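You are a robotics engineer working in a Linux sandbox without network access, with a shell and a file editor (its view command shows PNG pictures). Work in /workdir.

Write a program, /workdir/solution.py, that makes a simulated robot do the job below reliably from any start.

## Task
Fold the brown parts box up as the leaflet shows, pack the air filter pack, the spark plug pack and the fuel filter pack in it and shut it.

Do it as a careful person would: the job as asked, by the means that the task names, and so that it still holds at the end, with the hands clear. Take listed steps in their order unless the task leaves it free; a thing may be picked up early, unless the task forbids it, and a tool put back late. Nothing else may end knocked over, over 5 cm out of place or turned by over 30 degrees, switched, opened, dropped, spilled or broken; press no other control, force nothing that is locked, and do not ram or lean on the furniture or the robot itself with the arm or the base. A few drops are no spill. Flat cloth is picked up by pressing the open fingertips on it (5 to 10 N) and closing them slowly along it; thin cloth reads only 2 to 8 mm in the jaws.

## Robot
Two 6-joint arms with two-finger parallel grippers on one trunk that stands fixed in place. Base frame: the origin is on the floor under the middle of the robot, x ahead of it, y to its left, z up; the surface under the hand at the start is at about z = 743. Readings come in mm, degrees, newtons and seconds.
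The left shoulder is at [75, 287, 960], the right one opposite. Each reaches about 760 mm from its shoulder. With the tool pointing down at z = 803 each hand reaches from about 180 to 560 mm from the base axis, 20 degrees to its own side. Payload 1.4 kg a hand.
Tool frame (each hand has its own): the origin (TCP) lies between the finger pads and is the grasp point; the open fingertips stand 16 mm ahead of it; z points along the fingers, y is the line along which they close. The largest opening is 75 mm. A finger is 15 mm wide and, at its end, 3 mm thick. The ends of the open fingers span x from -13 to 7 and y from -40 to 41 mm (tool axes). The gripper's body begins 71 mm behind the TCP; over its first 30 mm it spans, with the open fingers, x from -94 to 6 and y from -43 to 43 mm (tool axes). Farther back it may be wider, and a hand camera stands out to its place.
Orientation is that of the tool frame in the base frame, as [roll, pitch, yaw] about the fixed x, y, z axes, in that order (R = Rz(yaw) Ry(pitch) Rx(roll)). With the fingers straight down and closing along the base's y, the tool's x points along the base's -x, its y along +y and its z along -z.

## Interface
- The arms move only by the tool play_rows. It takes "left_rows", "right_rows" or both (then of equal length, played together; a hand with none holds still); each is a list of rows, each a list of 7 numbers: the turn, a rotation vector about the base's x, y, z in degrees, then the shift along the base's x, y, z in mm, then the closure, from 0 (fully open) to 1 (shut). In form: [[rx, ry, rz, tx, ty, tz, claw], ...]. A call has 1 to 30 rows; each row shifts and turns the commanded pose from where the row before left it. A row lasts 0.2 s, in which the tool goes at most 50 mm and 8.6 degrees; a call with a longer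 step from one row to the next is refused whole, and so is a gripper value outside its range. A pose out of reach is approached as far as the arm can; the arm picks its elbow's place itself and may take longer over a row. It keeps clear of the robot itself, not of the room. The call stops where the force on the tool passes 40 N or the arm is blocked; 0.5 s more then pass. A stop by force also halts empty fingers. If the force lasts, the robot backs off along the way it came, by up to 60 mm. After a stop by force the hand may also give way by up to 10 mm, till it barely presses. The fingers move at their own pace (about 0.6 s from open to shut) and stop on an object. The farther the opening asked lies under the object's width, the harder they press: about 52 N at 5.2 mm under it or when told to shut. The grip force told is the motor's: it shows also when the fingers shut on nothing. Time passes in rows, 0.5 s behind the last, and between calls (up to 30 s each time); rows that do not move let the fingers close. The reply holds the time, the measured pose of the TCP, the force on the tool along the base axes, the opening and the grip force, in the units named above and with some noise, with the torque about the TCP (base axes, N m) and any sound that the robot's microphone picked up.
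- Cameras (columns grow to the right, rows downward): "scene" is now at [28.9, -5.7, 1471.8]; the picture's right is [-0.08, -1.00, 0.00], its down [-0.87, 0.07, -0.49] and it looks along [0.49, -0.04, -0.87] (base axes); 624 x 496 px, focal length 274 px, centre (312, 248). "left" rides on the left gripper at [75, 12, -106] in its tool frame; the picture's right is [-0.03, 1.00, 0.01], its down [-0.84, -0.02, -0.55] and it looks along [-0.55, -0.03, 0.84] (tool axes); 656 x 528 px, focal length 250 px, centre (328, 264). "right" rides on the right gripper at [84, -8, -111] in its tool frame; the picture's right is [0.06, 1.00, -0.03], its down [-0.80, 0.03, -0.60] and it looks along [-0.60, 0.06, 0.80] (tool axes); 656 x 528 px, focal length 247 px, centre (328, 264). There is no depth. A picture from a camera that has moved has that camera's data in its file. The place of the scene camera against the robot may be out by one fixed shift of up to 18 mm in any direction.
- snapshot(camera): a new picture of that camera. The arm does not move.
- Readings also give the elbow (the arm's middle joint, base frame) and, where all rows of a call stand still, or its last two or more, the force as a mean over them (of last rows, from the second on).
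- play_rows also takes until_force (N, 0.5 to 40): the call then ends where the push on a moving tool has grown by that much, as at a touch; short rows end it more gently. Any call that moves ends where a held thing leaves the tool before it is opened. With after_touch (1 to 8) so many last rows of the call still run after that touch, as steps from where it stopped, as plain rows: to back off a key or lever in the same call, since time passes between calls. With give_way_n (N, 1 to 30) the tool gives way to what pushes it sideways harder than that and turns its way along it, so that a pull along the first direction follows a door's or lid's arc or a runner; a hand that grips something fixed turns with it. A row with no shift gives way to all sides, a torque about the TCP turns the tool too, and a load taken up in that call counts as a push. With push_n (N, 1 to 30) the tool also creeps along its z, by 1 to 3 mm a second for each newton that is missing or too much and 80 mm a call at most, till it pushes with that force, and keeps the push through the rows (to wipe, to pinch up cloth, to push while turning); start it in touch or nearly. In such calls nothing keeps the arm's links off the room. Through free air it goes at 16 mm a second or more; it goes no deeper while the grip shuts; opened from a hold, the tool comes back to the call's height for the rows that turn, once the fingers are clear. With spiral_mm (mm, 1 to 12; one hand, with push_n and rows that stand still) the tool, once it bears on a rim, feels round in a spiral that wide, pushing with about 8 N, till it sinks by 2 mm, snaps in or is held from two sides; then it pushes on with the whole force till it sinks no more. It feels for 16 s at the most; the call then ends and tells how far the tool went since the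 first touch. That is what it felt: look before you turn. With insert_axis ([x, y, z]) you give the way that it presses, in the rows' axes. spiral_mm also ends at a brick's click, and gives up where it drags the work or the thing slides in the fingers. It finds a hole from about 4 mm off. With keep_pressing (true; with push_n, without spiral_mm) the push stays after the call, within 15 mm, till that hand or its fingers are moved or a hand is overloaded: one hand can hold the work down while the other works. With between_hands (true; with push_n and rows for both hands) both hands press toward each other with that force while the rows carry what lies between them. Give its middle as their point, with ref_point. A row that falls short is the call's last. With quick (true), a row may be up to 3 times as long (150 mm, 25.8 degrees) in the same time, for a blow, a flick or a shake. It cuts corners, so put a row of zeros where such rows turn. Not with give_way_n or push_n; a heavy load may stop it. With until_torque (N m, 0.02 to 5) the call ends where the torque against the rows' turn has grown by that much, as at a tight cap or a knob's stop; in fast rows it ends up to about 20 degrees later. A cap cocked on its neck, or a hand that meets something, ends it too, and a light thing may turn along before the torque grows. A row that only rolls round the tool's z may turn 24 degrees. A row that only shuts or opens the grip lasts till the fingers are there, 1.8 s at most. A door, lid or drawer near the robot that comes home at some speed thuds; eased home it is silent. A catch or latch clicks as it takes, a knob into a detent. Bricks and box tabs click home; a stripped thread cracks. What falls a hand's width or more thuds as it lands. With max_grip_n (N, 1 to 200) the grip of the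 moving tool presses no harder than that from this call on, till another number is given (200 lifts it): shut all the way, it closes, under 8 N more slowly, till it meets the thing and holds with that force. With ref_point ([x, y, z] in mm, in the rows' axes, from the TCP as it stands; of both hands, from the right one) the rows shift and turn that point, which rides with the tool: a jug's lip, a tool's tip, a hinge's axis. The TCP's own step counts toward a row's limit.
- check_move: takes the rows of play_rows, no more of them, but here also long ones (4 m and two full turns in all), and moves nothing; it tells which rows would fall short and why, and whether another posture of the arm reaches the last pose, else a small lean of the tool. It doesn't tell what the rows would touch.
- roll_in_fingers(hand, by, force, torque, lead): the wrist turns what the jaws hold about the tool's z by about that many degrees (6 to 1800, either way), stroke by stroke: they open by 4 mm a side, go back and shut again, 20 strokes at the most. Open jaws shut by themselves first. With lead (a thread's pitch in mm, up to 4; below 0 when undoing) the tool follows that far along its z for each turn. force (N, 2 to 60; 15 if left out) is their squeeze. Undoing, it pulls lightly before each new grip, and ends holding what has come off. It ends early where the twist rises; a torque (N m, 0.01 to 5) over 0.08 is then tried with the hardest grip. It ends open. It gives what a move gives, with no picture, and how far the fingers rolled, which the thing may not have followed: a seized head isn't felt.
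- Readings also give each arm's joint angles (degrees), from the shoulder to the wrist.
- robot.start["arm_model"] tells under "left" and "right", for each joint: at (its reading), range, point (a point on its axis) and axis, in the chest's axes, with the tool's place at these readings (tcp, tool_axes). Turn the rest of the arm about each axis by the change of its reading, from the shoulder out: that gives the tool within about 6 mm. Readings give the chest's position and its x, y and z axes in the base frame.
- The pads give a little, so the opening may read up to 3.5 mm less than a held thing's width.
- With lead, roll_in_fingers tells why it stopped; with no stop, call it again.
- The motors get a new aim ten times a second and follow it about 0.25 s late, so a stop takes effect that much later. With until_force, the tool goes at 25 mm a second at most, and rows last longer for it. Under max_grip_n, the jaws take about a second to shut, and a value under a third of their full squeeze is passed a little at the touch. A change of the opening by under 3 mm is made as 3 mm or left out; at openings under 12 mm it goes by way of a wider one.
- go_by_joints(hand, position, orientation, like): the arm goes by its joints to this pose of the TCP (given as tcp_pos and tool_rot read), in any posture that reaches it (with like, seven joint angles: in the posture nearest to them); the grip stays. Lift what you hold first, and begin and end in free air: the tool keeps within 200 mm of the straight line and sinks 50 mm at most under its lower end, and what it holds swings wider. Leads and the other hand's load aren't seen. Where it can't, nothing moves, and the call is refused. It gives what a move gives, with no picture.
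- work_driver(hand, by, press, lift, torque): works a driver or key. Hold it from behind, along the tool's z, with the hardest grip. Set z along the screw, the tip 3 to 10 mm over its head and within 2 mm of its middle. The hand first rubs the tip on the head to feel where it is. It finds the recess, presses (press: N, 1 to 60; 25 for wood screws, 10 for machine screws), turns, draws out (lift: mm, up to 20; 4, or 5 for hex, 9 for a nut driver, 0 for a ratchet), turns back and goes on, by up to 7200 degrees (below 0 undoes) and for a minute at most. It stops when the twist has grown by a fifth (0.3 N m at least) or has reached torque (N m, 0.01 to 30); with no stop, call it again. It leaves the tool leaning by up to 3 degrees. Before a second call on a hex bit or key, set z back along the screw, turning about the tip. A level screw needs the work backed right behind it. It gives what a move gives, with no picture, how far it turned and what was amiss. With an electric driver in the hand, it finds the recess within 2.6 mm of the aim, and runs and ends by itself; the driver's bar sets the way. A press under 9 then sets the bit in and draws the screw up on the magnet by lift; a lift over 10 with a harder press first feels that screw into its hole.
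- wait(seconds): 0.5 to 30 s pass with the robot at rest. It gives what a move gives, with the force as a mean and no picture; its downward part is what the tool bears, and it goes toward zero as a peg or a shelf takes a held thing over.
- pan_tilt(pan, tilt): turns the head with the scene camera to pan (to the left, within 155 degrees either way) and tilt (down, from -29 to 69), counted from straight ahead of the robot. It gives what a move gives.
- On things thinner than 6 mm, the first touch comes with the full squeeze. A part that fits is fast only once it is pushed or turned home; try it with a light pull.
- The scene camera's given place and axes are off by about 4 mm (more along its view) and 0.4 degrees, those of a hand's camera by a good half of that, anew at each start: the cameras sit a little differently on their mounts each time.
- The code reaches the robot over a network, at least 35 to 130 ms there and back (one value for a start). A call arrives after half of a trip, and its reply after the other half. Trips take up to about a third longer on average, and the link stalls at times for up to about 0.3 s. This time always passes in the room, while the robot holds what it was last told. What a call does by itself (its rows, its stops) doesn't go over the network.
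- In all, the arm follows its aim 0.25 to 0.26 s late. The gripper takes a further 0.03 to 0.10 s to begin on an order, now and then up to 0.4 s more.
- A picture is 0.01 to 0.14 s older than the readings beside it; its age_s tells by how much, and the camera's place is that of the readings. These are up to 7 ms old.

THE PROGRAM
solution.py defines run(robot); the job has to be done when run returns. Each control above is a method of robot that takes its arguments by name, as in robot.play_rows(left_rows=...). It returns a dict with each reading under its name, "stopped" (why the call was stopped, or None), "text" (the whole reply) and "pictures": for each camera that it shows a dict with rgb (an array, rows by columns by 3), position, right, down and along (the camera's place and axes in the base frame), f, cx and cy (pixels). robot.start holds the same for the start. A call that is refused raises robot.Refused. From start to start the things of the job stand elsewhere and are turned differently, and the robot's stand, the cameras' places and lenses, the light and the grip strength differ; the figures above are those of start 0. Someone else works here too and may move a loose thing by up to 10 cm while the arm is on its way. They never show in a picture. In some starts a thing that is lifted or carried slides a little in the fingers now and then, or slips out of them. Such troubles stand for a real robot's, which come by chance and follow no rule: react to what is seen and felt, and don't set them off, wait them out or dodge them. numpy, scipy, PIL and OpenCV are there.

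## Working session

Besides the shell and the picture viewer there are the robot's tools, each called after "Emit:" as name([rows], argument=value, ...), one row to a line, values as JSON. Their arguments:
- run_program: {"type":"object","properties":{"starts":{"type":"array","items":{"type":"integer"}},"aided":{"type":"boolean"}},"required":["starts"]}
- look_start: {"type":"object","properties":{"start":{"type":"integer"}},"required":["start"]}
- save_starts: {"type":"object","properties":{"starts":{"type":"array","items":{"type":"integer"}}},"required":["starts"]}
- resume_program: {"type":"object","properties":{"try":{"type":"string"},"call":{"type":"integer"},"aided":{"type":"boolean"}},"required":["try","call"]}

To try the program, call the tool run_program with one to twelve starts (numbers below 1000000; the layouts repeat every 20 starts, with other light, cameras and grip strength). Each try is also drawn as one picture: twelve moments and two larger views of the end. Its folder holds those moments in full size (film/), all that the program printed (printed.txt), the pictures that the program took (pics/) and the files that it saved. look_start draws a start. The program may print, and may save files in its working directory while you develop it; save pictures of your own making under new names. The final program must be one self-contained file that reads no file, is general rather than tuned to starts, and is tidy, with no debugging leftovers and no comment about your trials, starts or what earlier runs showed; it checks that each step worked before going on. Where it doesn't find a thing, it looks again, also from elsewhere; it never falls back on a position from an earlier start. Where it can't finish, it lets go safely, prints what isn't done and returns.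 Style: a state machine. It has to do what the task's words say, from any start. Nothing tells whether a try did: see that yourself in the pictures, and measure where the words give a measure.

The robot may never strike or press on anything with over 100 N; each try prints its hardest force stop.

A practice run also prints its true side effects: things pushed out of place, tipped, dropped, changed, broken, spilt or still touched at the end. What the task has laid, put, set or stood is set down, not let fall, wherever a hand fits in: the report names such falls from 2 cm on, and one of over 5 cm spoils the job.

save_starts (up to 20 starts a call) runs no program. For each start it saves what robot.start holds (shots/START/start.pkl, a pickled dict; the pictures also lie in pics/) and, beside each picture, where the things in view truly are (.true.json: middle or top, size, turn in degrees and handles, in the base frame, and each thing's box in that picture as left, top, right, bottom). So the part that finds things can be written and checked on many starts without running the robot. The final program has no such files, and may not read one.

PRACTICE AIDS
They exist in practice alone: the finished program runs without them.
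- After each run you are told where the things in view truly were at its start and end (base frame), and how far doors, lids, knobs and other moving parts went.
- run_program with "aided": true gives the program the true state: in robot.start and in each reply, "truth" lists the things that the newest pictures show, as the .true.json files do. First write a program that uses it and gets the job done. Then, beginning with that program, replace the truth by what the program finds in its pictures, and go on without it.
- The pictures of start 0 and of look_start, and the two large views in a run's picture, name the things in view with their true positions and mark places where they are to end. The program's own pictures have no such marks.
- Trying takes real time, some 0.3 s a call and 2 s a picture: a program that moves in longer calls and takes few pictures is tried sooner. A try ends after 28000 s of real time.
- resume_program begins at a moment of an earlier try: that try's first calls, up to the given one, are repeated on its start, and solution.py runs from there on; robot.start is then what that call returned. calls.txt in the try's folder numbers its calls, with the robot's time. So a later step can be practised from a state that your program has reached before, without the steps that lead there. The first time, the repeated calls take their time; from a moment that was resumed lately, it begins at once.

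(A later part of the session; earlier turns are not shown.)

```bash
cd /workdir && cat src/pack.py src/find.py src/dev.py
```

```text
# ---- Packing ----

PACK_GRIP = 12.0
CARRY = 75.0         # height of a carried pack's underside
SLOTS = {"air filter pack": -2.0, "spark plug pack": -57.0, "fuel filter pack": 56.0}


def grasp(pack, turn, pitch, roll):
    """Tool pose in the pack's frame; a positive pitch leans the hand toward its camera."""
    return tool_at([0, 0, pack.size[2] - 9 + abs(roll) / 5], rz(turn) @ DOWN @ ry(-pitch) @ rx(roll), np.array([0, 0, 8.0]))


def raised(T, height):
    return pose(UP * height) @ T


class Packer(Folder):
    """The moves with the packs."""

    def __init__(self, robot):
        super().__init__(robot)
        self.packs = {}
        self.decoys = []                 # places where something only had a pack's colour

    def seek(self, names):
        """Finds packs with the head camera."""
        self.park(*HANDS)
        missing = list(names)
        for view in self.look_around():
            for name in list(missing):
                found = [pack for pack in find_packs(view, name, self.box[2, 3])
                         if sum(n == name and gap(T, pack.T)[0] < 30 for n, T in self.decoys) < 2]
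                if found:
                    self.packs[name] = found[0]
                    note("seek", name, found[0].T[:2, 3], found[0].size, round(found[0].misfit, 1), len(found))
                    missing.remove(name)
            if not missing:
                return
        raise Trouble(f"the {missing[0]} is not to be seen")

    def plan_grasp(self, pack, goals, boxed, hands=HANDS):
        """The easiest hand, grasp and goal with which a pack can be taken to one of the goals."""
        body = np.array([[x, y, -80] for x in (-100, 110) for y in (-50, 50)])

        def cost(choice):
            hand, how = choice
            crowded = np.clip(10 - self.bench.room(apply(pack.T @ grasp(pack, *how), body)), 0, 40).sum()
            return abs(how[1]) + 3 * abs(how[2]) + 0.4 * crowded + (self.arm[hand].side * pack.T[1, 3] < 0) * 15

        def fits(hand, T):
            return all(self.arm[hand].solve_anew(pose(d) @ T) is not None for d in ((-5, 0, 0), (5, 0, CARRY)))

        choices = [(hand, (turn, pitch, roll)) for hand in hands for turn in (0, 180)
                   for pitch in range(-10 if boxed else -40, 31, 10) for roll in (0, -8, 8, -16, 16)]
        for hand, how in sorted(choices, key=cost):
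            if gap(pack.T, pose(self.arm[hand].chain.point[0]))[0] < 740 and fits(hand, pack.T @ grasp(pack, *how)):
                for goal in (T @ pose(R=rz(turn)) for T in goals for turn in (0, 180)):
                    if fits(hand, goal @ grasp(pack, *how[:2], 0)):
                        return hand, how, goal
        return None

    def sight(self, hand, name, near):
        """The pack as this hand's camera sees it, turned like the given pose; None if it doesn't."""
        for pack in find_packs(self.look(hand), name, self.box[2, 3]):
            if gap(pack.T, near)[0] < 140:
                pack.T = pack.T @ pose(R=rz(180 * (gap(pack.T, near)[1] > 90)))
                note("sight", name, pack.T[:2, 3], np.array(gap(pack.T, near)), pack.size, round(pack.misfit, 1))
                return pack
        return None

    def reach(self, hand, T, height):
        """Comes down on a pose from above, making up for how far the hand trails; gives the height that is lacking."""
        arm, lag = self.arm[hand], np.zeros(3)
        for _ in range(2):
            self.rig.move(hand, [Way(pose(lag) @ raised(T, height), step=15, rows=2, exact=False)])
            lag = np.clip(lag + 0.8 * (raised(T, height) - arm.true_pose())[:3, 3], -6, 6)
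        self.rig.move(hand, [Way(pose(lag) @ T, step=7, exact=False)])
        return arm.true_pose()[2, 3] - T[2, 3]

    def pick(self, name, goals, boxed):
        """Takes a pack up; gives the hand, and the pose in which it is to set the pack down."""
        pack, hands = self.packs[name], HANDS
        for _ in range(4):
            plan = self.plan_grasp(pack, goals, boxed, hands)
            if plan is None:
                raise Trouble(f"the {name} lies out of reach")
            hand, how, goal = plan
            hands, expected, over = (hand,), pack.T, raised(pack.T @ grasp(pack, *how), CARRY)
            self.fly(hand, over, 0.0)
            self.rig.rest()
            pack = self.sight(hand, name, expected)
            if pack is None:
                self.decoys.append((name, expected))
                raise Trouble(f"the {name} is not where it was seen")
            if gap(pack.T, expected)[0] < 12 and gap(pack.T, expected)[1] < 10:
                break
        note("pick", hand, how)
        arm, T = self.arm[hand], pack.T @ grasp(pack, *how)
        self.rig.grip(hand, max(0.0, 1 - (pack.size[1] + 24) / OPENING))
        if self.reach(hand, T, 26) > 7:
            raise Trouble(f"a finger has landed on the {name}")
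        self.rig.move(hand, [Way(claw=1.0), Way(rows=9)], max_grip_n=PACK_GRIP)
        note("width", arm.width, pack.size[1])
        if abs(arm.width - pack.size[1] + 1) > 6:
            self.release(hand)
            raise Trouble(f"the {name} is not between the fingers")
        self.load = hand
        return hand, goal @ grasp(pack, *how[:2], 0)

    def release(self, hand):
        arm = self.arm[hand]
        self.load, self.rig.carrying = None, False
        self.rig.move(hand, [Way(claw=max(0.0, 1 - (arm.width + 9) / OPENING)), Way(rows=4)])
        self.rig.move(hand, [Way(raised(arm.goal(), 25), step=7, exact=False), Way(raised(arm.goal(), CARRY), exact=False)], max_grip_n=200)

    def move_pack(self, name, goals, boxed=False):
        """Carries a pack to the first of the goals that can be reached."""
        hand, T = self.pick(name, goals, boxed)
        arm, width = self.arm[hand], self.arm[hand].width
        self.rig.carrying = True
        self.rig.move(hand, [Way(raised(arm.goal(), CARRY), step=15, exact=False)])
        q = arm.solve_anew(raised(T, CARRY))
        if arm.width > width - 6 and abs(q[0] - arm.q[0]) > 100:
            self.fly(hand, self.leaning(hand, pose([310, 310 * arm.side, T[2, 3] + CARRY], arm.chain.fk((q + arm.q) / 2)[:3, :3])))
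        if arm.width > width - 6:
            self.fly(hand, raised(T, CARRY))
        lack = self.reach(hand, T, 58 if boxed else 20) if arm.width > width - 6 else 0.0
        note("lack", round(lack, 1), arm.width)
        lost = arm.width < width - 6
        self.release(hand)
        if lost:
            raise Trouble(f"the {name} has slipped out of the fingers")

    def free_spots(self, name, busy):
        """Poses on the bare bench where a pack is out of the way and easy to take, the nearest first."""
        pack, side = self.packs[name], np.sign(self.packs[name].T[1, 3])
        taken = busy | self.bench.cover([p.corners() for n, p in self.packs.items() if n != name], 30)
        outline = np.array([[x, y, 0] for x in (-0.5, -0.25, 0, 0.25, 0.5) for y in (-0.5, 0, 0.5)]) * pack.size
        spots = []
        for x in range(290, 501, 15):
            for y in range(300, 561, 15):
                for yaw in (0, -60 * side, 60 * side):
                    T = flat_pose([x, y * side, self.box[2, 3], yaw])
                    P = apply(T, outline)
                    if not taken[self.bench.cell(P)].any():
                        tight = max(0, 25 - self.bench.depth(P).min()) + max(0, 40 - self.bench.room(P).min()) / 2
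                        spots.append((10 * tight + np.hypot(x - 390, y - 380) + 0.3 * gap(T, pack.T)[0] + abs(yaw) / 3, T))
        return [T for _, T in sorted(spots, key=lambda spot: spot[0])[:12]]

    def work_zone(self, *frames):
        """The cells that the card passes on its way through the frames, and those that the hands need round the last."""
        hands = apply(frames[-1], [[x, y, 0] for x in (-190, 190) for y in (-255, 385)])
        return self.bench.cover([shape for B in frames for shape in blank_shapes(B)], 14) | self.bench.cover([hands])

    def is_boxed(self, pack):
        corners = apply(inv(self.box), pack.corners())
        return bool((np.abs(corners - [0, 2, 0]) < (83, 65, 45)).all())

    def box_pack(self, name):
        """Lays a pack lengthwise in its third of the tray, by way of a better place if it lies awkwardly."""
        slot = pose(apply(self.box, [SLOTS[name], 0, 1]), self.box[:3, :3] @ rz(90) @ self.flip)
        if self.plan_grasp(self.packs[name], [slot], True) is None:
            self.move_pack(name, self.free_spots(name, self.work_zone(self.box)))
            self.seek([name])
        self.move_pack(name, [slot], True)
        return slot


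# ---- Packs and bench ----

PACKS = {"air filter pack": (96.0, 57.0, 22.0), "spark plug pack": (86.0, 26.0, 24.0), "fuel filter pack": (66.0, 32.0, 24.5)}
CUBE = np.array([[x, y, z] for x in (-0.5, 0.5) for y in (-0.5, 0.5) for z in (0, 1)])
COMPASS = np.array([[np.cos(a), np.sin(a)] for a in np.radians(np.arange(0, 360, 7.5))])


class Pack:
    """A cuboid lying on a level surface."""

    def __init__(self, x, z, misfit=0.0):
        self.T, self.size, self.misfit = flat_pose([x[0], x[1], z, x[2]]), np.array(x[3:6]), misfit

    def corners(self, margin=0.0):
        return apply(self.T, CUBE * (self.size + [2 * margin, 2 * margin, 0]))


def pack_colour(view, name):
    """Where the picture has the pack's colour: orange, blue or green."""
    log = cv2.GaussianBlur(view.log, (0, 0), 0.7)
    a, b = log[..., 0] - log[..., 1], log[..., 1] - log[..., 2]
    mask = {"air": (a + 0.3 * b > 0.6) & (a > 0.38), "spark": (a + b < -0.17) & (b < -0.05), "fuel": (a < -0.13) & (b > 0.17)}[name.split()[0]]
    return mask.astype(np.uint8)


def find_packs(view, name, z):
    """All things in the picture that have the pack's colour and shape, the best first."""
    mask = pack_colour(view, name)
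    bridge = 9 if view.arm else 3
    count, labels = cv2.connectedComponents(cv2.dilate(mask, np.ones((bridge, bridge), np.uint8)))
    to_camera, found = inv(view.camera()), []
    for k in 1 + np.nonzero(np.bincount(labels[mask > 0], minlength=count)[1:] > (250 if view.arm else 25))[0]:
        uv = np.argwhere((labels == k) & (mask > 0))[:, ::-1].astype(float)
        extent = (uv @ COMPASS.T).max(0) + 0.4
        (x, y), sides, yaw = cv2.minAreaRect(view.on_plane(uv, z + 14)[:, :2].astype(np.float32))
        if not 35 < max(sides) < 170 or np.hypot(x, y) > 900:
            continue

        def errors(p):
            return (view.pixels(apply(to_camera, Pack(p, z).corners())) @ COMPASS.T).max(0) + p[6] - extent

        length, width, height = PACKS[name]
        for size, odds in (((length, width, height), 0.0), ((length, height, width), 1.0), ((width, height, length), 1.5)):
            for turn in (0, 90):
                prior = np.array([x, y, yaw + turn, *size, 0.0])
                p, e = gauss_newton(errors, prior, prior, np.r_[50, 50, 40, 0.02 * np.array(size), 0.6], 2.0, 8)
                pixel = apply(to_camera, [x, y, z])[2] / view.f
                found.append(Pack(p, z, np.abs(e).mean() * pixel + 12 * np.abs(p[3:6] / size - 1).max() + odds))
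    return sorted((pack for pack in found if pack.misfit < (5.0 if view.arm else 9.0)), key=lambda pack: pack.misfit)


class Bench:
    """A map of the bare bench top round the blank; the blank and the packs count as bare."""

    CELL = 3.0
    ORIGIN = np.array([0.0, -750.0])

    def __init__(self, view, box, packs):
        self.z = box[2, 3]
        cells = np.stack(np.mgrid[:300, :500], -1) * self.CELL + self.ORIGIN
        top = sample(view.log, view.project(np.dstack([cells, np.full(cells.shape[:2], self.z)])), 0.0)
        top = cv2.GaussianBlur(top, (0, 0), 1.0)
        things = self.cover(blank_shapes(box) + [pack.corners(16) for pack in packs], 15) > 0
        ring = (self.cover(blank_shapes(box), 40) > 0) & ~things
        colour = np.median(top[ring & (top[..., 1] > np.median(top[ring][:, 1]))], 0)
        off = cv2.GaussianBlur(top - colour, (0, 0), 1.5)
        like = (np.abs(off.mean(2)) < 0.6) & (np.ptp(off, axis=2) < 0.14)
        smooth = np.hypot(*np.gradient(top.mean(2))) < 0.06
        bare = cv2.morphologyEx((like & smooth | things).astype(np.uint8), cv2.MORPH_OPEN, np.ones((7, 7), np.uint8))
        labels = cv2.connectedComponents(bare)[1]
        _, spots, stats, _ = cv2.connectedComponentsWithStats((labels != labels[self.cell(box[:3, 3])]).astype(np.uint8))
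        bare = (spots == 0) | (stats[spots, cv2.CC_STAT_AREA] < 60)
        hull = cv2.fillConvexPoly(np.zeros(bare.shape, np.uint8), cv2.convexHull(np.argwhere(bare & ~things)[:, ::-1].astype(np.int32)), 1)
        self.depths = self.signed(hull) + 3
        self.rooms = self.signed(bare & (hull > 0) | (np.maximum.accumulate(self.depths, 0) < 40)) + 3

    def depth(self, P):
        """How far inside the bench's edge these points lie."""
        return self.depths[self.cell(P)]

    def room(self, P):
        """How far they lie from whatever stands on the bench."""
        return self.rooms[self.cell(P)]

    def cell(self, P):
        index = np.clip(np.round((np.asarray(P)[..., :2] - self.ORIGIN) / self.CELL).astype(int), 0, [299, 499])
        return index[..., 0], index[..., 1]

    def cover(self, shapes, margin=0.0):
        """The cells within a margin of some convex shapes."""
        mask = np.zeros((300, 500), np.uint8)
        for corners in shapes:
            cv2.fillConvexPoly(mask, cv2.convexHull(np.stack(self.cell(corners)[::-1], -1).astype(np.int32)), 1)
        return (self.signed(mask) > -margin).astype(np.uint8)

    def signed(self, mask):
        """How far each cell lies inside the mask (mm)."""
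        inside, outside = (cv2.distanceTransform(m.astype(np.uint8), cv2.DIST_L2, 5) for m in (mask > 0, mask == 0))
        return (np.minimum(inside, 300) - np.minimum(outside, 300)) * self.CELL


def blank_shapes(box):
    return [apply(box, [(x, y, 0) for x, y in outline]) for _, _, _, outline in PANELS.values()]

import pickle, base64, zlib, io, traceback, sys, copy
np.set_printoptions(suppress=True, linewidth=200, precision=1)
SHORT = {'left side': 'side-', 'right side': 'side+', 'left front ear': 'fear-', 'right front ear': 'fear+', 'left back ear': 'bear-', 'right back ear': 'bear+', 'front wall': 'front', 'wall top': 'rim', 'inner wall': 'inner', 'back wall': 'back', 'lid': 'lid', 'lid flap': 'flap', 'left lid wing': 'wing-', 'right lid wing': 'wing+'}
class Proxy:
    def __init__(s, robot, n=0):
        s._r = robot; s.n = n; s.start = robot.start; s.Refused = robot.Refused; s.truth = {}; s.t = 0
        s._note(robot.start)
    def _note(s, r):
        for t in r.get('truth', []) or []:
            s.truth[t['name'].replace('brown parts box ', '')] = t
        s.t = r.get('t', s.t)
        known = ('t:', 'chest', 'head', 'taken') + tuple(h + k for h in ('left_', 'right_') for k in ('tcp_pos', 'tool_rot', 'contact_force', 'wrist_torque', 'grip_', 'joint a', 'elbow', 'mean force')) + ('left joints allow', 'right joints allow')
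        for line in r.get('text', '').splitlines():
            if not line.startswith(known): print('   #', s.n, line[:200])
    def __getattr__(s, k):
        f = getattr(s._r, k)
        def g(**kw):
            r = f(**kw); s.n += 1; s._note(r); return r
        return g
class _P(pickle.Pickler):
    def persistent_id(s, o):
        if isinstance(o, Proxy): return 'robot'
        if isinstance(o, type) and o.__name__ in globals() and globals()[o.__name__] is o and o.__module__ == Proxy.__module__: return 'c:' + o.__name__
class _U(pickle.Unpickler):
    def persistent_load(s, i): return s.robot if i == 'robot' else globals()[i[2:]]
def save_state(job, tag):
    f = io.BytesIO(); _P(f).dump(job.__dict__)
    open('state_%s_%d.pkl' % (tag, job.rig.robot.n), 'wb').write(zlib.compress(f.getvalue()))
    open('views.pkl', 'wb').write(pickle.dumps(VIEWS))
def load_state(robot):
    u = _U(io.BytesIO(zlib.decompress(base64.b64decode(RESUME[1])))); u.robot = Proxy(robot, RESUME[0])
    job = Job(u.robot) if 'arm_model' in robot.start else Job.__new__(Job); job.__dict__.update(u.load())
    return job
LAST = {}; VIEWS = []; STOP = None
def true_angles(job):
    swap = {'+': '-', '-': '+'} if job.flip[1, 1] < 0 else {}
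    return {SHORT[k][:-1] + swap.get(SHORT[k][-1], SHORT[k][-1]): t['now'] for k, t in job.rig.robot.truth.items() if k in SHORT}
def note(*a, end='\n'):
    print(' ' if end else '', *a, end=end)
def _truth(job, *cams, tag=''):
    r = job.rig.robot
    if not r.truth: return
    for c in cams or ('scene',): job.look(c); VIEWS[-1]['tag'] = tag
    b = r.truth.get('brown parts box', {})
    print('T', tag, 'n%d' % r.n, *['%.0f' % v for v in (*b['centre'], b['yaw'], b['tilt'])] if b else '', 'd', (job.box[:3, 3] - b['centre']).round() if b else '',
          ' '.join('%s=%.0f' % (k, v) for k, v in true_angles(job).items() if abs(v - LAST.get(k, 0)) > 1.9 and LAST.update({k: v}) is None))
    for k in PACKS:
        t = r.truth.get(k)
        if t and np.abs(np.array(t['centre']) - LAST.get(k, 0)).max() > 2: LAST[k] = t['centre']; print('T  ', k[:5], t['centre'], t['yaw'], t['tilt'], t['size'])
note.truth = _truth
_look = Workplace.look
def _logged_look(job, camera):
    v = _look(job, camera); r = job.rig.robot
    VIEWS.append(dict(n=r.n, cam=camera, C=v.camera(), f=v.f, centre=v.centre, gripper=cv2.imencode('.png', v.gripper)[1], box=job.box.copy(), angles=dict(job.angles), true=true_angles(job), tag='',
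                      truth=copy.deepcopy({k: r.truth[k] for k in ('brown parts box', *PACKS) if k in r.truth}), hands={h: (a.true_pose(), a.width, a.q_read.copy()) for h, a in job.arm.items()}))
    return v
Workplace.look = _logged_look
def _after(name):
    f = getattr(Job, name)
    def g(job, *a, **k):
        out = f(job, *a, **k)
        hand = next((x for x in a if isinstance(x, str) and x in HANDS), None)
        _truth(job, *([hand] if hand else []), 'scene', tag=name + (':' + a[0] if a and isinstance(a[0], str) else ''))
        return out
    setattr(Job, name, g)
for _n in ('pry', 'fold_side', 'fold_ear', 'latch_front', 'press_down', 'fold_lid_panel', 'raise_back', 'swing_lid', 'tuck_ear'): _after(_n)
def run(robot):
    job, state = (load_state(robot), RESUME[2]) if RESUME else (Job(Proxy(robot)), 'survey')
    try:
        seen = []
        while state and state != STOP and seen.count(state) < 6:
            print('== ', state, 'call', job.rig.robot.n, 't', job.rig.robot.t); seen.append(state)
            state = getattr(job, state)()
            _truth(job, tag='end'); save_state(job, state)
    except Exception: traceback.print_exc(file=sys.stdout); save_state(job, 'error')
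    if job.rig.robot.truth: robot.pan_tilt(pan=150, tilt=-29)
    print(' ' * 3000)
```

```bash
cd /workdir && cat src/arm.py src/model.py
```

```text
# ---- Arms ----

HANDS = ("left", "right")
TIP = np.array([4.0, 0.0, 16.0])     # end of the shut fingers, tool frame
OPENING = 75.0
UP = np.array([0.0, 0.0, 1.0])
LEVEL = np.array([1.0, 1.0, 0.0])
HAND_CORNERS = np.array([[0, 86, -80], [0, -86, -80], [110, 0, -106], [100, 30, -135], [100, -30, -135], [-110, 0, -80]], float)
TRUNK = (152.0, 410.0, 922.0)        # the robot's body reaches this far ahead, sideways and up
PLAY = 0.14
STIFFNESS = np.array([80.0, 75.0, 80.0, 13.0, 10.0, 10.0])


class Trouble(Exception):
    """A step cannot be carried out."""


def first(results):
    return next((r for r in results if r is not None), None)


def between(A, B, t):
    return pose(A[:3, 3] + (B[:3, 3] - A[:3, 3]) * t, rot(rotvec(B[:3, :3] @ A[:3, :3].T) * t) @ A[:3, :3])


def gap(A, B):
    return np.linalg.norm(B[:3, 3] - A[:3, 3]), np.linalg.norm(rotvec(B[:3, :3] @ A[:3, :3].T))


def tool_at(point, R, local=TIP):
    """Tool pose with orientation R that puts a point of the tool at the given place."""
    return pose(np.asarray(point, float) - R @ local, R)


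def near_trunk(T):
    return (np.abs(apply(T, HAND_CORNERS)) < TRUNK).all(1).any()


class Way:
    """A way point: true tool pose, closure, and the force that the fingertips are to exert there."""

    def __init__(self, T=None, claw=None, push=None, at=TIP, step=None, rows=1, exact=True):
        self.T, self.claw, self.push, self.at, self.step, self.rows = T, claw, push, at, step, rows
        self.exact = exact               # if not, what lies out of reach on the way there is left out
        self.also = None                 # a second point and its force


class Arm:
    """One arm: its readings, its commanded pose and the calibration that links them to the truth."""

    def __init__(self, name, start):
        self.name = name
        self.side = 1 if name == "left" else -1
        chest = pose(start["chest position"], np.array(start["chest axes"]).T)
        self.chain = Chain(start["arm_model"][name], chest)
        self.base_offset = np.zeros(6)   # true joint angles less their readings, over all postures
        self.offset = np.zeros(6)        # and in the present one
        self.mount = np.zeros(6)         # the camera's shift and turn on its bracket
        self.claw = 0.0
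        self.swing = 0.0                 # way the first joint last turned, for its play
        self.q_read = None
        self.read(start)
        self.sync()

    def read(self, reply):
        n = self.name
        q = np.array(reply[n + "_joint angles"], float)[JOINTS]
        if self.q_read is not None:
            self.swing = float(np.clip(self.swing + (q[0] - self.q_read[0]) / PLAY, -1, 1))
        self.q_read = q
        R = Rot.from_euler("xyz", reply[n + "_tool_rot"], degrees=True).as_matrix()
        self.as_read = pose(reply[n + "_tcp_pos"], R)
        self.force = np.array(reply.get(n + "_mean force", reply[n + "_contact_force"]), float)
        self.width = float(reply[n + "_grip_width"])

    def sync(self):
        self.aim, self.q, self.push = self.as_read.copy(), self.q_read.copy(), np.zeros(6)

    def wind_up(self, q, push):
        """How far to command the soft joints past q so that the fingertips push with this force."""
        if not np.any(push):
            return np.zeros(6)
        T, points, axes = self.chain.frames(q)
        torque = (np.cross(axes, T[:3, 3] - points) @ push[:3] + axes @ push[3:]) / 1000
        return np.degrees(torque / STIFFNESS)

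    def state(self):
        _, points, axes = self.chain.frames(self.q_read)
        return points, axes, self.as_read.copy(), self.swing

    def true_pose(self, state=None, offset=None):
        points, axes, T, swing = state or self.state()
        dq = (self.offset if offset is None else offset) - np.array([PLAY * swing, 0, 0, 0, 0, 0])
        for j in range(5, -1, -1):
            T = turn_about(points[j], axes[j], dq[j]) @ T
        return T

    def goal(self):
        """Where the tool truly is if it has reached its command."""
        return self.chain.fk(self.q + self.offset)

    def solve(self, T, q=None):
        """Commanded joint angles for a true pose, or None if out of reach."""
        q, miss = self.chain.ik(T, (self.q if q is None else q) + self.offset)
        q = q - self.offset
        return q if miss < 0.5 and self.chain.margin(q) > 0.5 and q[2] > 8 and not near_trunk(T) else None

    def leans(self, T, local, most):
        """The pose, and then the same leaned more and more about a point of the tool, the way that eases the reach."""
        point = apply(T, local)
        toward = (self.chain.point[0] - point) * LEVEL
        axis = unit(np.cross(UP, toward)) if np.linalg.norm(toward) > 370 else np.array([0.0, 1.0, 0.0])
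        return (turn_about(point, axis, angle) @ T for angle in np.arange(0, most + 1, 2.0))

    def solve_anew(self, T):
        """The same, from the usual elbow-up posture."""
        shoulder = self.chain.point[0]
        wrist = apply(T, [-44, 0, -190]) - shoulder
        heading = np.degrees(np.arctan2(wrist[1], wrist[0]))
        turn = heading * np.sign(self.chain.axis[0][2])
        for roll in (0, 80, -80):
            q = self.solve(T, np.array([turn, 45, 85, 50, 90, roll], float))
            if q is not None:
                return q
        return None


class Rig:
    """The robot, moved in calibrated coordinates."""

    def __init__(self, robot):
        self.robot = robot
        self.arm = {h: Arm(h, robot.start) for h in HANDS}
        self.clicks = 0
        self.stopped = None
        self.carrying = False            # a card that gives way between the jaws is not a lost load

    def take(self, reply):
        for arm in self.arm.values():
            arm.read(reply)
        self.stopped = reply["stopped"]
        self.clicks += sum(line.count("click") for line in reply["text"].splitlines() if line.startswith("heard"))
        return reply

    def play(self, tracks, **options):
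        """Plays lists of (joint angles, closure, push), one entry a row. False if the robot stopped short."""
        done, count = 0, max(map(len, tracks.values()))
        while done < count:
            rows, entry = {h: [] for h in tracks}, []
            while done < count:
                states = {h: track[min(done, len(track) - 1)] for h, track in tracks.items()}
                ends = {h: self.arm[h].chain.fk(q + self.arm[h].wind_up(q, push)) for h, (q, _, push) in states.items()}
                shift, turn = np.max([gap(self.arm[h].aim, T) for h, T in ends.items()], 0)
                pieces = int(max(shift / 48, turn / 8.3)) + 1
                if len(entry) + pieces > 30:
                    break
                for h, T in ends.items():
                    arm = self.arm[h]
                    arm.q, arm.claw, arm.push = states[h]
                    step = np.r_[rotvec(T[:3, :3] @ arm.aim[:3, :3].T), T[:3, 3] - arm.aim[:3, 3]] / pieces
                    rows[h] += [[*step.tolist(), float(np.clip(arm.claw, 0, 1))]] * pieces
                    arm.aim = T
                done += 1
                entry += [done] * pieces
            reply = self.take(self.robot.play_rows(**{h + "_rows": r for h, r in rows.items()}, **options))
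            if self.stopped or "out of reach" in reply["text"]:
                for h in tracks:
                    self.arm[h].sync()
                slipped = re.search(r"row (\d+).*held thing left", reply["text"])
                if self.carrying or not slipped:
                    return False
                done = entry[min(int(slipped.group(1)), len(entry)) - 1]
                done -= done == count and len(entry) > 1
        return True

    def track(self, hand, points, step=30.0, turn=6.0):
        """Rows through way points, in straight pieces."""
        arm = self.arm[hand]
        T, q, c, F = arm.goal(), arm.q, arm.claw, arm.push
        out = []
        for w in points:
            goal = T if w.T is None else w.T
            c1 = c if w.claw is None else w.claw
            F1 = np.zeros(6) if w.push is None else np.r_[w.push, np.cross(goal[:3, :3] @ w.at, w.push)]
            if w.also:
                F1 = F1 + np.r_[w.also[1], np.cross(goal[:3, :3] @ w.also[0], w.also[1])]
            shift, angle = gap(T, goal)
            n = max(int(max(shift / (w.step or step), angle / turn, np.linalg.norm((F1 - F)[:3]) / 5) - 1e-6) + 1, w.rows)
            for k in range(1, n + 1):
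                reached = first(arm.solve(P, q) for P in arm.leans(between(T, goal, k / n), w.at, 8 if w.exact else 20))
                if reached is None and w.exact and shift + angle > 0.1:
                    raise Trouble(f"the {hand} hand cannot reach {np.round(goal[:3, 3])}")
                q = q if reached is None else reached
                out.append((q, c + (c1 - c) * k / n, F + (F1 - F) * k / n))
            T, c, F = goal, c1, F1
        return out

    def move(self, hand, points, step=30.0, turn=6.0, **options):
        return self.play({hand: self.track(hand, points, step, turn)}, **options)

    def joint_track(self, hand, q_goal, claw=None):
        """Rows that turn the joints evenly, bowed out as far as it takes to pass the robot's body."""
        arm = self.arm[hand]
        middle = (arm.q + q_goal) / 2

        def curve(n):
            return [arm.q + (q_goal - arm.q) * t + 4 * t * (1 - t) * bow for t in np.linspace(0, 1, n + 1)]

        for out in range(0, 81, 20):
            bow = arm.chain.ik(pose([out, 0, out / 2]) @ arm.chain.fk(middle), middle)[0] - middle
            if not any(near_trunk(arm.chain.fk(q + arm.offset)) for q in curve(14)[1:-1]):
                break
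        n = 1
        while True:
            Ts = [arm.chain.fk(q) for q in curve(n)]
            worst = max(max(d / 40, a / 7.5) for d, a in map(gap, Ts, Ts[1:]))
            if worst <= 1:
                return [(q, arm.claw if claw is None else claw, np.zeros(6)) for q in curve(n)[1:]]
            n = max(n + 1, int(n * worst))

    def grip(self, hand, claw, **options):
        return self.play({hand: [(self.arm[hand].q, claw, self.arm[hand].push)] * 2}, **options)

    def rest(self, seconds=0.5):
        self.take(self.robot.wait(seconds=seconds))

    def look(self, camera):
        picture = self.robot.snapshot(camera=camera)["pictures"][camera]
        return View(picture, self.arm.get(camera))


# ---- The box as a chain of flat panels (mm; x across, y toward the lid, z up, origin mid-floor) ----

THICK = 2.8


def _mirror(points, sx, sy):
    return [(x * sx, y * sy) for x, y in points]


def _both_sides(half):
    return half + _mirror(half, -1, 1)[::-1]


def _panels():
    """name: (parent, point on the crease, outward direction, outline in the flat blank)."""
    table = {"floor": (None, (0, 0), (0, 0), _both_sides([(96.5, -81.5), (96.5, 81.5)]))}
    table["front"] = ("floor", (0, -81.5), (0, -1), _both_sides([(97.8, -81.5), (97.8, -134.5)]))
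    table["rim"] = ("front", (0, -134.5), (0, -1), _both_sides([(93, -134.5), (93, -141.5)]))
    table["inner"] = ("rim", (0, -141.5), (0, -1), _both_sides([(93, -141.5), (91, -193.5)]))
    table["back"] = ("floor", (0, 81.5), (0, 1), _both_sides([(97.8, 81.5), (97.8, 135)]))
    table["lid"] = ("back", (0, 135), (0, 1), _both_sides([(92, 135), (92, 288.5)]))
    table["flap"] = ("lid", (0, 288.5), (0, 1), _both_sides([(88, 288.5), (77, 333.5)]))
    ear = [(99.5, 78.5), (99.5, 138), (137, 138), (147.5, 119), (147.5, 78.5)]
    wing = [(91.5, 282), (137.5, 264), (137.5, 190), (128, 170), (115, 152), (105, 143), (91.5, 139)]
    for s, tag in ((1, "+"), (-1, "-")):
        side = [(96.5, -78.5), (149.5, -78.5), (149.5, 78.5), (96.5, 78.5)]
        table["side" + tag] = ("floor", (96.5 * s, 0), (s, 0), _mirror(side, s, 1))
        table["fear" + tag] = ("side" + tag, (0, -78.5), (0, -1), _mirror(ear, s, -1))
        table["bear" + tag] = ("side" + tag, (0, 78.5), (0, 1), _mirror(ear, s, 1))
        table["wing" + tag] = ("lid", (91.5 * s, 0), (s, 0), _mirror(wing, s, 1))
    return table


PANELS = _panels()
NAMES = list(PANELS)


def panel_poses(angles):
    """Each panel's map from flat-blank to box coordinates, for these fold angles."""
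    out = {}
    for name, (parent, point, away, _) in PANELS.items():
        if parent is None:
            out[name] = np.eye(4)
        else:
            axis = np.array([away[1], -away[0], 0.0])
            out[name] = out[parent] @ turn_about(np.array([*point, 0.0]), axis, angles.get(name, 0.0))
    return out


def stacked_poses(angles):
    return np.array(list(panel_poses(angles).values()))
```

```bash
cd /workdir && cat src/view.py
```

```text
# ---- Pictures ----

class View:
    """A picture with its camera; a hand camera's place follows the arm's calibration."""

    def __init__(self, picture, arm=None):
        self.rgb = np.asarray(picture["rgb"])
        self.log = np.log(self.rgb.astype(np.float32) + 6)
        self.f = float(picture["f"])
        self.centre = np.array([picture["cx"], picture["cy"]], float) - 0.5
        u, _, vt = np.linalg.svd(np.array([picture["right"], picture["down"], picture["along"]], float).T)
        self.given = pose(picture["position"], u @ vt)
        self.arm = arm
        self.name = arm.name if arm else "scene"
        self.fix = np.zeros(6)           # the scene camera's error
        self.bench = None
        self.slope = None
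        self.gripper = np.zeros(self.rgb.shape[:2], np.uint8)
        if arm:
            self.state = arm.state()
            self.width = arm.width
            self.bracket = inv(arm.as_read) @ self.given
            for part in gripper_parts(self.width):
                fill(self.gripper, self, apply(self.from_tool(arm.mount), part))
            self.gripper = cv2.dilate(self.gripper, np.ones((9, 9), np.uint8))

    def hide(self, arm):
        """Masks an arm that does not carry this camera."""
        to_camera, mask = inv(self.camera()), np.zeros_like(self.gripper)
        joints = arm.state()[0]
        for part in gripper_parts(arm.width) + [HAND_CAMERA]:
            fill(mask, self, apply(to_camera @ arm.true_pose(), part))
        for a, b in zip(joints[1:5], joints[2:]):
            fill(mask, self, apply(to_camera, np.vstack([a + LINK, b + LINK])))
        self.gripper |= cv2.dilate(mask, np.ones((7, 7), np.uint8))

    def from_tool(self, mount):
        return inv(self.bracket @ small_pose(mount))

    def camera(self, offset=None, mount=None):
        if self.arm is None:
            return self.given @ small_pose(self.fix if mount is None else mount)
        return self.arm.true_pose(self.state, offset) @ inv(self.from_tool(self.arm.mount if mount is None else mount))

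    def pixels(self, Q):
        return Q[..., :2] / np.maximum(Q[..., 2:], 1.0) * self.f + self.centre

    def project(self, P):
        return self.pixels(apply(inv(self.camera()), P))

    def on_plane(self, uv, z):
        C = self.camera()
        uv = np.asarray(uv, float)
        d = np.concatenate([(uv - self.centre) / self.f, np.ones(uv.shape[:-1] + (1,))], -1) @ C[:3, :3].T
        return C[:3, 3] + d * (z - C[2, 3]) / d[..., 2:]

    def off_bench(self, uv):
        """Which pixels look past the bench's edge, where the background is darker than the card."""
        return np.ones(len(uv), bool) if self.bench is None else self.bench.depth(self.on_plane(uv, self.bench.z)) < 6


def small_pose(m):
    return pose(m[:3], rot(m[3:]))


def sample(image, uv, outside=np.nan):
    """Bilinear samples of a float image at pixel places of any shape."""
    flat = np.clip(uv.reshape(-1, 2), -9, 9999).astype(np.float32)
    pad = (-len(flat)) % 512
    grid = np.vstack([flat, np.zeros((pad, 2), np.float32)]).reshape(-1, 512, 2)
    out = cv2.remap(image, grid, None, cv2.INTER_LINEAR, borderMode=cv2.BORDER_CONSTANT, borderValue=(outside,) * 4)
    return out.reshape((-1,) + image.shape[2:])[:len(flat)].reshape(uv.shape[:-1] + image.shape[2:])


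def in_polygon(polygon, P):
    """Which of the points P[..., 2] lie in the polygon."""
    inside = np.zeros(P.shape[:-1], bool)
    for (x0, y0), (x1, y1) in zip(polygon, polygon[1:] + polygon[:1]):
        if y0 != y1:
            inside ^= ((y0 > P[..., 1]) != (y1 > P[..., 1])) & (P[..., 0] < x0 + (x1 - x0) * (P[..., 1] - y0) / (y1 - y0))
    return inside


def edge_samples(step=5.0):
    """Points along all panels' edges in the flat blank, with outward normals and panel numbers."""
    points, normals, owners = [], [], []
    for k, (_, _, _, polygon) in enumerate(PANELS.values()):
        corners = np.array(polygon, float)
        sense = np.sign(cv2.contourArea(corners.astype(np.float32), True))
        for a, b in zip(corners, np.roll(corners, -1, 0)):
            length = np.linalg.norm(b - a)
            d = (b - a) / length
            for t in np.arange(4, length - 3, step):
                points.append([*(a + d * t), 0])
                normals.append([d[1] * sense, -d[0] * sense, 0])
                owners.append(k)
    return np.array(points), np.array(normals), np.array(owners)


EDGE, EDGE_NORMAL, EDGE_OWNER = edge_samples()
_free = ~np.any([in_polygon(p[3], (EDGE + EDGE_NORMAL * 6)[:, :2]) for p in PANELS.values()], 0)
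OUTLINE, OUTWARD = EDGE[_free], EDGE_NORMAL[_free]
TONES = np.array([[1 / 3, 1.5, 0], [1 / 3, -1.5, 0.7], [1 / 3, 0, -0.7]], np.float32)      # lightness, redness, yellowness
BENCH_OVER_CARD = np.array([0.15, 0.4, 0.45], np.float32)     # the bench is lighter than the card, most so in blue


def flat_pose(b):
    return pose(b[:3], rz(b[3]))


def find_blank(view, z):
    """Searches a picture for the flat blank: [x, y, z, yaw] and the share of its outline that shows."""
    cell = 3.0
    xs, ys = np.arange(-100, 1000, cell), np.arange(-750, 750, cell)
    grid = np.stack([*np.meshgrid(xs, ys, indexing="ij"), np.full((len(xs), len(ys)), z)], -1)
    top = sample(cv2.GaussianBlur(view.log, (0, 0), 0.7), view.project(grid))
    light = cv2.GaussianBlur(top @ BENCH_OVER_CARD, (0, 0), 1.0)
    gx, gy = np.gradient(light)
    warm = cv2.erode((top[..., 0] - top[..., 2] > 0.12).astype(np.uint8), np.ones((5, 5), np.uint8))
    size = np.maximum(np.hypot(gx, gy), 0.03)
    gx, gy = np.nan_to_num(gx / size * warm), np.nan_to_num(gy / size * warm)
    best = (0, None)
    P, N = OUTLINE[::2], OUTWARD[::2]
    i0, i1, j0, j1 = 100, 250, 130, 370
    for yaw in np.arange(-180, 180, 2.0):
        shifts = np.round(P @ rz(yaw).T / cell).astype(int)
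        score = np.zeros((i1 - i0, j1 - j0), np.float32)
        for (di, dj, _), n in zip(shifts, N @ rz(yaw).T):
            a = max(0, -(i0 + di))
            window = (slice(i0 + di + a, i1 + di), slice(j0 + dj, j1 + dj))
            part = np.maximum(gx[window] * n[0] + gy[window] * n[1], 0) ** 2
            score[a:a + len(part)] += part
        i, j = np.unravel_index(score.argmax(), score.shape)
        if score[i, j] > best[0]:
            best = (score[i, j], np.array([xs[i0 + i], ys[j0 + j], z, yaw]))
    return best[1], best[0] / len(P)


def place(poses, owner, P):
    """Flat-blank points carried by their panels."""
    return np.einsum("nij,nj->ni", poses[owner, :3, :3], P) + poses[owner, :3, 3]


def fill(mask, view, corners):
    """Paints a convex body, given by its corners in camera coordinates."""
    near, far = corners[corners[:, 2] < 15], corners[corners[:, 2] >= 15]
    if len(far):
        cuts = [a + (b - a) * (15 - a[2]) / (b[2] - a[2]) for a in near for b in far]
        uv = view.pixels(np.vstack([far, *cuts]))
        cv2.fillConvexPoly(mask, cv2.convexHull(np.round(np.clip(uv, -3e4, 3e4) * 4).astype(np.int32)), 1, shift=2)


def card_mask(view, poses, panels=range(len(NAMES))):
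    """Where the panels, posed in camera coordinates, cover the picture."""
    mask = np.zeros(view.rgb.shape[:2], np.uint8)
    for k in panels:
        fill(mask, view, apply(poses[k], [(x, y, z) for x, y in PANELS[NAMES[k]][3] for z in (-THICK / 2, THICK / 2)]))
    return mask


def silhouette(view, poses):
    """The edge points that stand against the background: panel numbers, blank points, pixels and normals."""
    Q = place(poses, EDGE_OWNER, EDGE)
    uv = view.pixels(Q)
    along = view.pixels(place(poses, EDGE_OWNER, EDGE + np.cross(EDGE_NORMAL, [0, 0, 1]))) - uv
    stretch = np.linalg.norm(along, axis=1)
    n = along[:, ::-1] * [1, -1] / np.maximum(stretch, 1e-9)[:, None]
    n *= np.sign(((view.pixels(place(poses, EDGE_OWNER, EDGE + EDGE_NORMAL)) - uv) * n).sum(1, keepdims=True))
    P = EDGE.copy()
    P[:, 2] = THICK / 2 * np.sign(((view.pixels(place(poses, EDGE_OWNER, EDGE + [0, 0, 1])) - uv) * n).sum(1))
    uv = view.pixels(place(poses, EDGE_OWNER, P))
    covered = (card_mask(view, poses) | view.gripper).astype(np.float32)
    ok = (Q[:, 2] > 40) & (stretch > 0.1) & (sample(view.gripper.astype(np.float32), uv, 1.0) == 0)
    for d in (2.5, 6.0):
        ok &= sample(covered, uv + n * d, 1.0) < 0.3
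    return EDGE_OWNER[ok], P[ok], uv[ok], n[ok]


def match_edges(view, poses, reach):
    """Finds the card's silhouette near its expected place; gives the matches and the number looked for."""
    owner, P, uv, n = silhouette(view, poses)
    if len(P) == 0:
        return (owner, P, uv, n), 0
    along = n[:, ::-1] * [1, -1]
    s = np.arange(-reach - 2, reach + 2.01, 0.5)
    line = uv[:, None] + n[:, None] * s[None, :, None]
    image = cv2.GaussianBlur(view.log, (0, 0), 0.6 if reach < 8 else 1.2)
    colour = sum(sample(image, line + k * along[:, None]) for k in (-1.5, 0, 1.5)) / 3
    light = colour @ BENCH_OVER_CARD
    warm = colour[..., 0] - colour[..., 2]
    step = light[:, 4:] - light[:, :-4]
    step = np.nan_to_num(np.maximum(step, np.minimum(-step, warm[:, :-4] - warm[:, 4:]) * view.off_bench(uv)[:, None])) * (warm[:, :-4] > 0.25)
    i = np.clip(np.argmax(step * (1 - 0.3 * np.abs(s[2:-2]) / reach), 1), 1, step.shape[1] - 2)
    k = np.arange(len(i))
    a, b, c = step[k, i - 1], step[k, i], step[k, i + 1]
    shift = s[2:-2][i] + 0.5 * np.clip(0.5 * (a - c) / np.minimum(a - 2 * b + c, -1e-6), -1, 1)
    ok = (b > 0.07) & (a > 0) & (c > 0)
    return (owner[ok], P[ok], (uv + n * shift[:, None])[ok], n[ok]), len(P)


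def misses(view, poses, matches):
    owner, P, uv, n = matches
    return ((view.pixels(place(poses, owner, P)) - uv) * n).sum(1)


def in_sight(poses, Q):
    """Which points no panel hides; all in camera coordinates."""
    clear = Q[:, 2] > 40
    for T, (_, _, _, polygon) in zip(poses, PANELS.values()):
        eye, P = inv(T)[:3, 3], apply(inv(T), Q)
        through = (P[:, 2] * eye[2] < 0) & (np.abs(P[:, 2]) > 2)
        t = eye[2] / np.where(through, eye[2] - P[:, 2], 1.0)
        clear &= ~(through & in_polygon(polygon, (eye + (P - eye) * t[:, None])[:, :2]))
    return clear


def family(name):
    """A panel's number, with those of the panels that it carries."""
    return [NAMES.index(name)] + [k for child, panel in PANELS.items() if panel[0] == name for k in family(child)]


def edge_evidence(view, poses, panels):
    """How well the visible edges of some panels lie on edges of the picture; below zero if mostly they do not."""
    if view.slope is None:
        gv, gu = np.gradient(cv2.GaussianBlur(view.log.mean(2), (0, 0), 1.2 if view.arm else 0.7))
        view.slope = np.dstack([gu, gv, view.gripper]).astype(np.float32)
    mine = np.isin(EDGE_OWNER, panels)
    owner, Q = EDGE_OWNER[mine], place(poses, EDGE_OWNER[mine], EDGE[mine])
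    uv = view.pixels(Q)
    along = view.pixels(place(poses, owner, EDGE[mine] + np.cross(EDGE_NORMAL[mine], [0, 0, 1]))) - uv
    stretch = np.maximum(np.linalg.norm(along, axis=1), 1e-9)
    n = along[:, ::-1] * [1, -1] / stretch[:, None]
    scale = view.f / np.maximum(Q[:, 2], 40)
    g = sample(view.slope, uv[:, None] + (n * (0.5 + 2.2 * scale)[:, None])[:, None] * np.linspace(-1, 1, 7)[None, :, None])
    size = np.hypot(g[..., 0], g[..., 1]) + 1e-9
    fit = (np.abs((g[..., :2] * n[:, None]).sum(2) / size) ** 12 * np.clip(size / 0.025 - 0.3, 0, 1)).max(1)
    seen = in_sight(poses, Q) & (g[..., 2].sum(1) == 0)
    return float(((fit - 0.55) * np.minimum(stretch / scale, 1))[seen].sum())


def first_hits(poses, rays, panels):
    """For each ray of a camera, the depth at which it meets one of the panels, and that panel's number."""
    depth, label = np.full(len(rays), np.inf), np.full(len(rays), -1)
    for k in panels:
        eye, way = inv(poses[k])[:3, 3], rays @ poses[k][:3, :3]
        for face in (-THICK / 2, THICK / 2):
            t = (face - eye[2]) / (way[:, 2] + 1e-12)
            hit = (t > 0) & (t < depth) & in_polygon(PANELS[NAMES[k]][3], (eye + way * t[:, None])[:, :2])
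            depth[hit], label[hit] = t[hit], k
    return depth, label


def region_costs(view, box, choices):
    """For each choice of fold angles, how badly it parts the picture into faces of even colour."""
    to_camera = inv(view.camera()) @ box
    shapes = [stacked_poses(angles) for angles in choices]
    moving = np.nonzero(np.ptp(shapes, axis=0).reshape(len(NAMES), -1).max(1) > 1e-6)[0]
    step = 4 if view.arm else 1
    window = np.zeros_like(view.gripper)
    for shape in shapes:
        window |= card_mask(view, to_camera @ shape, moving)
    window = cv2.dilate(window, np.ones((6 * step + 3,) * 2, np.uint8)) > view.gripper
    rows, cols = (step * i for i in np.nonzero(window[::step, ::step]))
    rays = np.c_[(np.c_[cols, rows] - view.centre) / view.f, np.ones(len(rows))]
    colour = cv2.blur(view.log, (step, step))[rows, cols] @ TONES
    card = np.median(view.log[card_mask(view, to_camera @ shapes[0]) > view.gripper], 0) @ TONES
    still_depth, still_label = first_hits(to_camera @ shapes[0], rays, set(range(len(NAMES))) - set(moving))
    foreign = np.minimum((((colour - card)[:, 1:] / 0.16) ** 2).sum(1) + (np.maximum(colour[:, 0] - card[0] - 0.25, 0) / 0.2) ** 2, 1)
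    costs = []
    for shape in shapes:
        depth, label = first_hits(to_camera @ shape, rays, moving)
        label = np.where(depth < still_depth, label, still_label)
        normals = shape[:, :3, 2]
        face = np.r_[np.argmax(np.abs(normals @ normals.T) > 0.99, 1), -1][label]
        cost = np.where(face < 0, 1 - foreign, foreign).sum()
        for k in set(face) - {-1}:
            tone = colour[face == k, 0]
            cost += (np.minimum(((tone - np.median(tone)) / 0.3) ** 2, 1) - 0.15).sum()
        costs.append(cost)
    return np.array(costs) / max(len(rays), 1)


FINGER = np.array([[7, 0, 17], [7, 4, 17], [-2, 0, 17], [-2, 4, 17], [8, 0, -72], [8, 26, -72], [-60, 0, -72], [-60, 26, -72]], float)
HAND_CAMERA = np.array([[x, y, z] for x in (0, 110) for y in (-30, 30) for z in (-92, -145)], float)
LINK = np.array([[x, y, z] for x in (-36, 36) for y in (-36, 36) for z in (-36, 36)], float)


def gripper_parts(width):
    """Corner points of the convex pieces of a hand, in its tool frame."""
    body = np.array([[x, y, z] for x in (-94, 8) for y in (-50, 50) for z in (-68, -101)], float)
    wrist = np.array([[x, y, z] for x in (-76, -12) for y in (-32, 32) for z in (-101, -215)], float)
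    return [(FINGER + [0, width / 2, 0]) * [1, s, 1] for s in (-1, 1)] + [body, wrist]


def find_fingertips(view):
    """Tool points and pixels of those fingertips that stand out against their background."""
    T = view.from_tool(view.arm.mount)
    red = view.rgb[..., 0].astype(np.float32)
    out = []
    for s in (-1, 1) if view.width > 20 else (0,):
        point = np.array([5.1, s * (view.width / 2 + 1.8), 16.0])
        u, v = view.pixels(apply(T, point)).astype(int)
        window = red[v - 16:v + 22, u - 16:u + 17]
        light, dark = np.median(window[:5]), np.percentile(window[-6:], 12)
        if light < 1.6 * dark or window[:5].min() < 0.7 * light:
            continue
        fine = cv2.resize(window, None, fx=4, fy=4, interpolation=cv2.INTER_CUBIC) < (light + dark) / 2
        labels = cv2.connectedComponents(fine.astype(np.uint8))[1]
        rows, cols = np.nonzero(labels == np.bincount(labels[-8:][labels[-8:] > 0]).argmax())
        top = rows.min()
        if top > 20:
            out.append((point, np.array([(cols[rows < top + 8].mean() + 0.5) / 4 + u - 16.5, top / 4 + v - 16.5])))
    return out


def gauss_newton(residuals, x, prior, sigma, scale, rounds=4):
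    """Robust fit with a Gaussian prior; gives the parameters and the residuals."""
    x = x.copy()
    for k in range(rounds):
        e = residuals(x)
        if k % 2 == 0:
            J = np.array([(residuals(x + d) - e) / 0.02 for d in np.eye(len(x)) * 0.02]).T
        w = 1 / (1 + (e / scale) ** 2) / 1.8 ** 2
        H = J.T @ (J * w[:, None]) + np.diag(1 / sigma ** 2)
        x -= np.linalg.solve(H, J.T @ (w * e) + (x - prior) / sigma ** 2)
    return x, residuals(x)


OFFSET_SIGMA = np.array([0.7, 0.7, 0.9, 2.5, 2.5, 2.5])       # joint offsets of a start
WANDER_SIGMA = np.array([0.1, 0.1, 0.1, 0.25, 0.25, 0.25])    # and their change with posture
MOUNT_SIGMA = np.array([1.8, 1.8, 2.5, 0.25, 0.25, 0.25])
SCENE_SIGMA = np.array([8, 8, 9, 0.4, 0.4, 0.4])
FLAT = stacked_poses({})


def wrist_turn(view, B):
    """Wrist offsets that bring an uncalibrated hand camera near enough for matching the flat blank."""
    light = cv2.GaussianBlur(view.log @ BENCH_OVER_CARD, (0, 0), 2.5)
    gv, gu = np.gradient(light)
    warm = cv2.erode((view.log[..., 0] - view.log[..., 2] > 0.1).astype(np.uint8), np.ones((9, 9), np.uint8))
    slope = (np.dstack([gu, gv]) * (warm / np.maximum(np.hypot(gu, gv), 0.015))[..., None]).astype(np.float32)
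    P, N = apply(B, OUTLINE[::2]), OUTWARD[::2] @ B[:3, :3].T

    def score(offset):
        T = inv(view.camera(offset))
        uv = view.pixels(apply(T, P))
        n = view.pixels(apply(T, P + N)) - uv
        n /= np.maximum(np.linalg.norm(n, axis=1, keepdims=True), 1e-9)
        return (np.maximum((sample(slope, uv, 0.0) * n).sum(1), 0) ** 3).sum()

    steps = np.arange(-7, 7.1, 1.0)
    turns = np.stack(np.meshgrid(steps, steps, steps[::2]), -1).reshape(-1, 3)
    return max((view.arm.offset + np.r_[0, 0, 0, turn] for turn in turns), key=score)


def lock_on(view, T, reaches):
    """Matches the flat blank to one picture, with its pose T before the camera left free."""
    x = np.zeros(6)
    sigma = np.array([15, 15, 15, 4, 4, 4.0])
    for reach in reaches:
        view.matches, sought = match_edges(view, small_pose(x) @ T @ FLAT, reach)
        x, e = gauss_newton(lambda x: misses(view, small_pose(x) @ T @ FLAT, view.matches), x, 0, sigma, max(0.6, reach / 5))
    return (np.abs(e) < 1.2).sum() / max(sought, 40)


class Survey:
    """Fits the flat blank's place and all cameras' errors to pictures taken of it."""

    def __init__(self, arms, place, scene):
        self.arms, self.place, self.scene = arms, np.array(place, float), scene
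        self.shots = []

    def add(self, view):
        """Takes the picture in if the blank's outline is found in it."""
        view.fix = self.scene
        B = flat_pose(self.place)
        first = view.arm and not any(v.name == view.name for v in self.shots)
        share = lock_on(view, inv(view.camera(wrist_turn(view, B) if first else None)) @ B, (20, 14, 8, 4, 3) if view.arm else (5, 3, 3))
        note("survey", view.name, round(share, 2))
        if share > 0.5:
            view.tips = find_fingertips(view) if view.arm else []
            view.wander = np.zeros(6)
            self.shots.append(view)
            self.fit()
        return share > 0.5

    def fit(self):
        arms = list(self.arms.values())
        x = np.r_[np.ravel([[a.base_offset, a.mount] for a in arms]), self.scene, self.place, np.ravel([v.wander for v in self.shots])]
        prior = np.zeros(len(x))
        prior[30:34] = self.place
        sigma = np.r_[np.tile(np.r_[OFFSET_SIGMA, MOUNT_SIGMA], 2), SCENE_SIGMA, 30, 30, 15, 8, np.tile(WANDER_SIGMA, len(self.shots))]
        memo = {}

        def errors(x, i, view):
            k = 12 * HANDS.index(view.name) if view.arm else 18
            offset, mount = x[k:k + 6] + x[34 + 6 * i:40 + 6 * i], x[k + 6:k + 12]
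            key = (i, np.r_[offset, mount, x[30:34]].tobytes())
            if key not in memo:
                tips = [view.pixels(apply(view.from_tool(mount), p)) - at for p, at in view.tips] * 12
                memo[key] = np.concatenate([misses(view, inv(view.camera(offset, mount)) @ flat_pose(x[30:34]) @ FLAT, view.matches), *tips])
            return memo[key]

        for scale in (6.0, 2.0, 0.6):
            x, _ = gauss_newton(lambda x: np.concatenate([errors(x, i, v) for i, v in enumerate(self.shots)]), x, prior, sigma, scale, 2)
        for k, a in enumerate(arms):
            a.base_offset, a.mount = x[12 * k:12 * k + 6], x[12 * k + 6:12 * k + 12]
            a.offset = a.base_offset.copy()
        self.scene, self.place = x[24:30], x[30:34]
        for i, view in enumerate(self.shots):
            view.wander = x[34 + 6 * i:40 + 6 * i]
```

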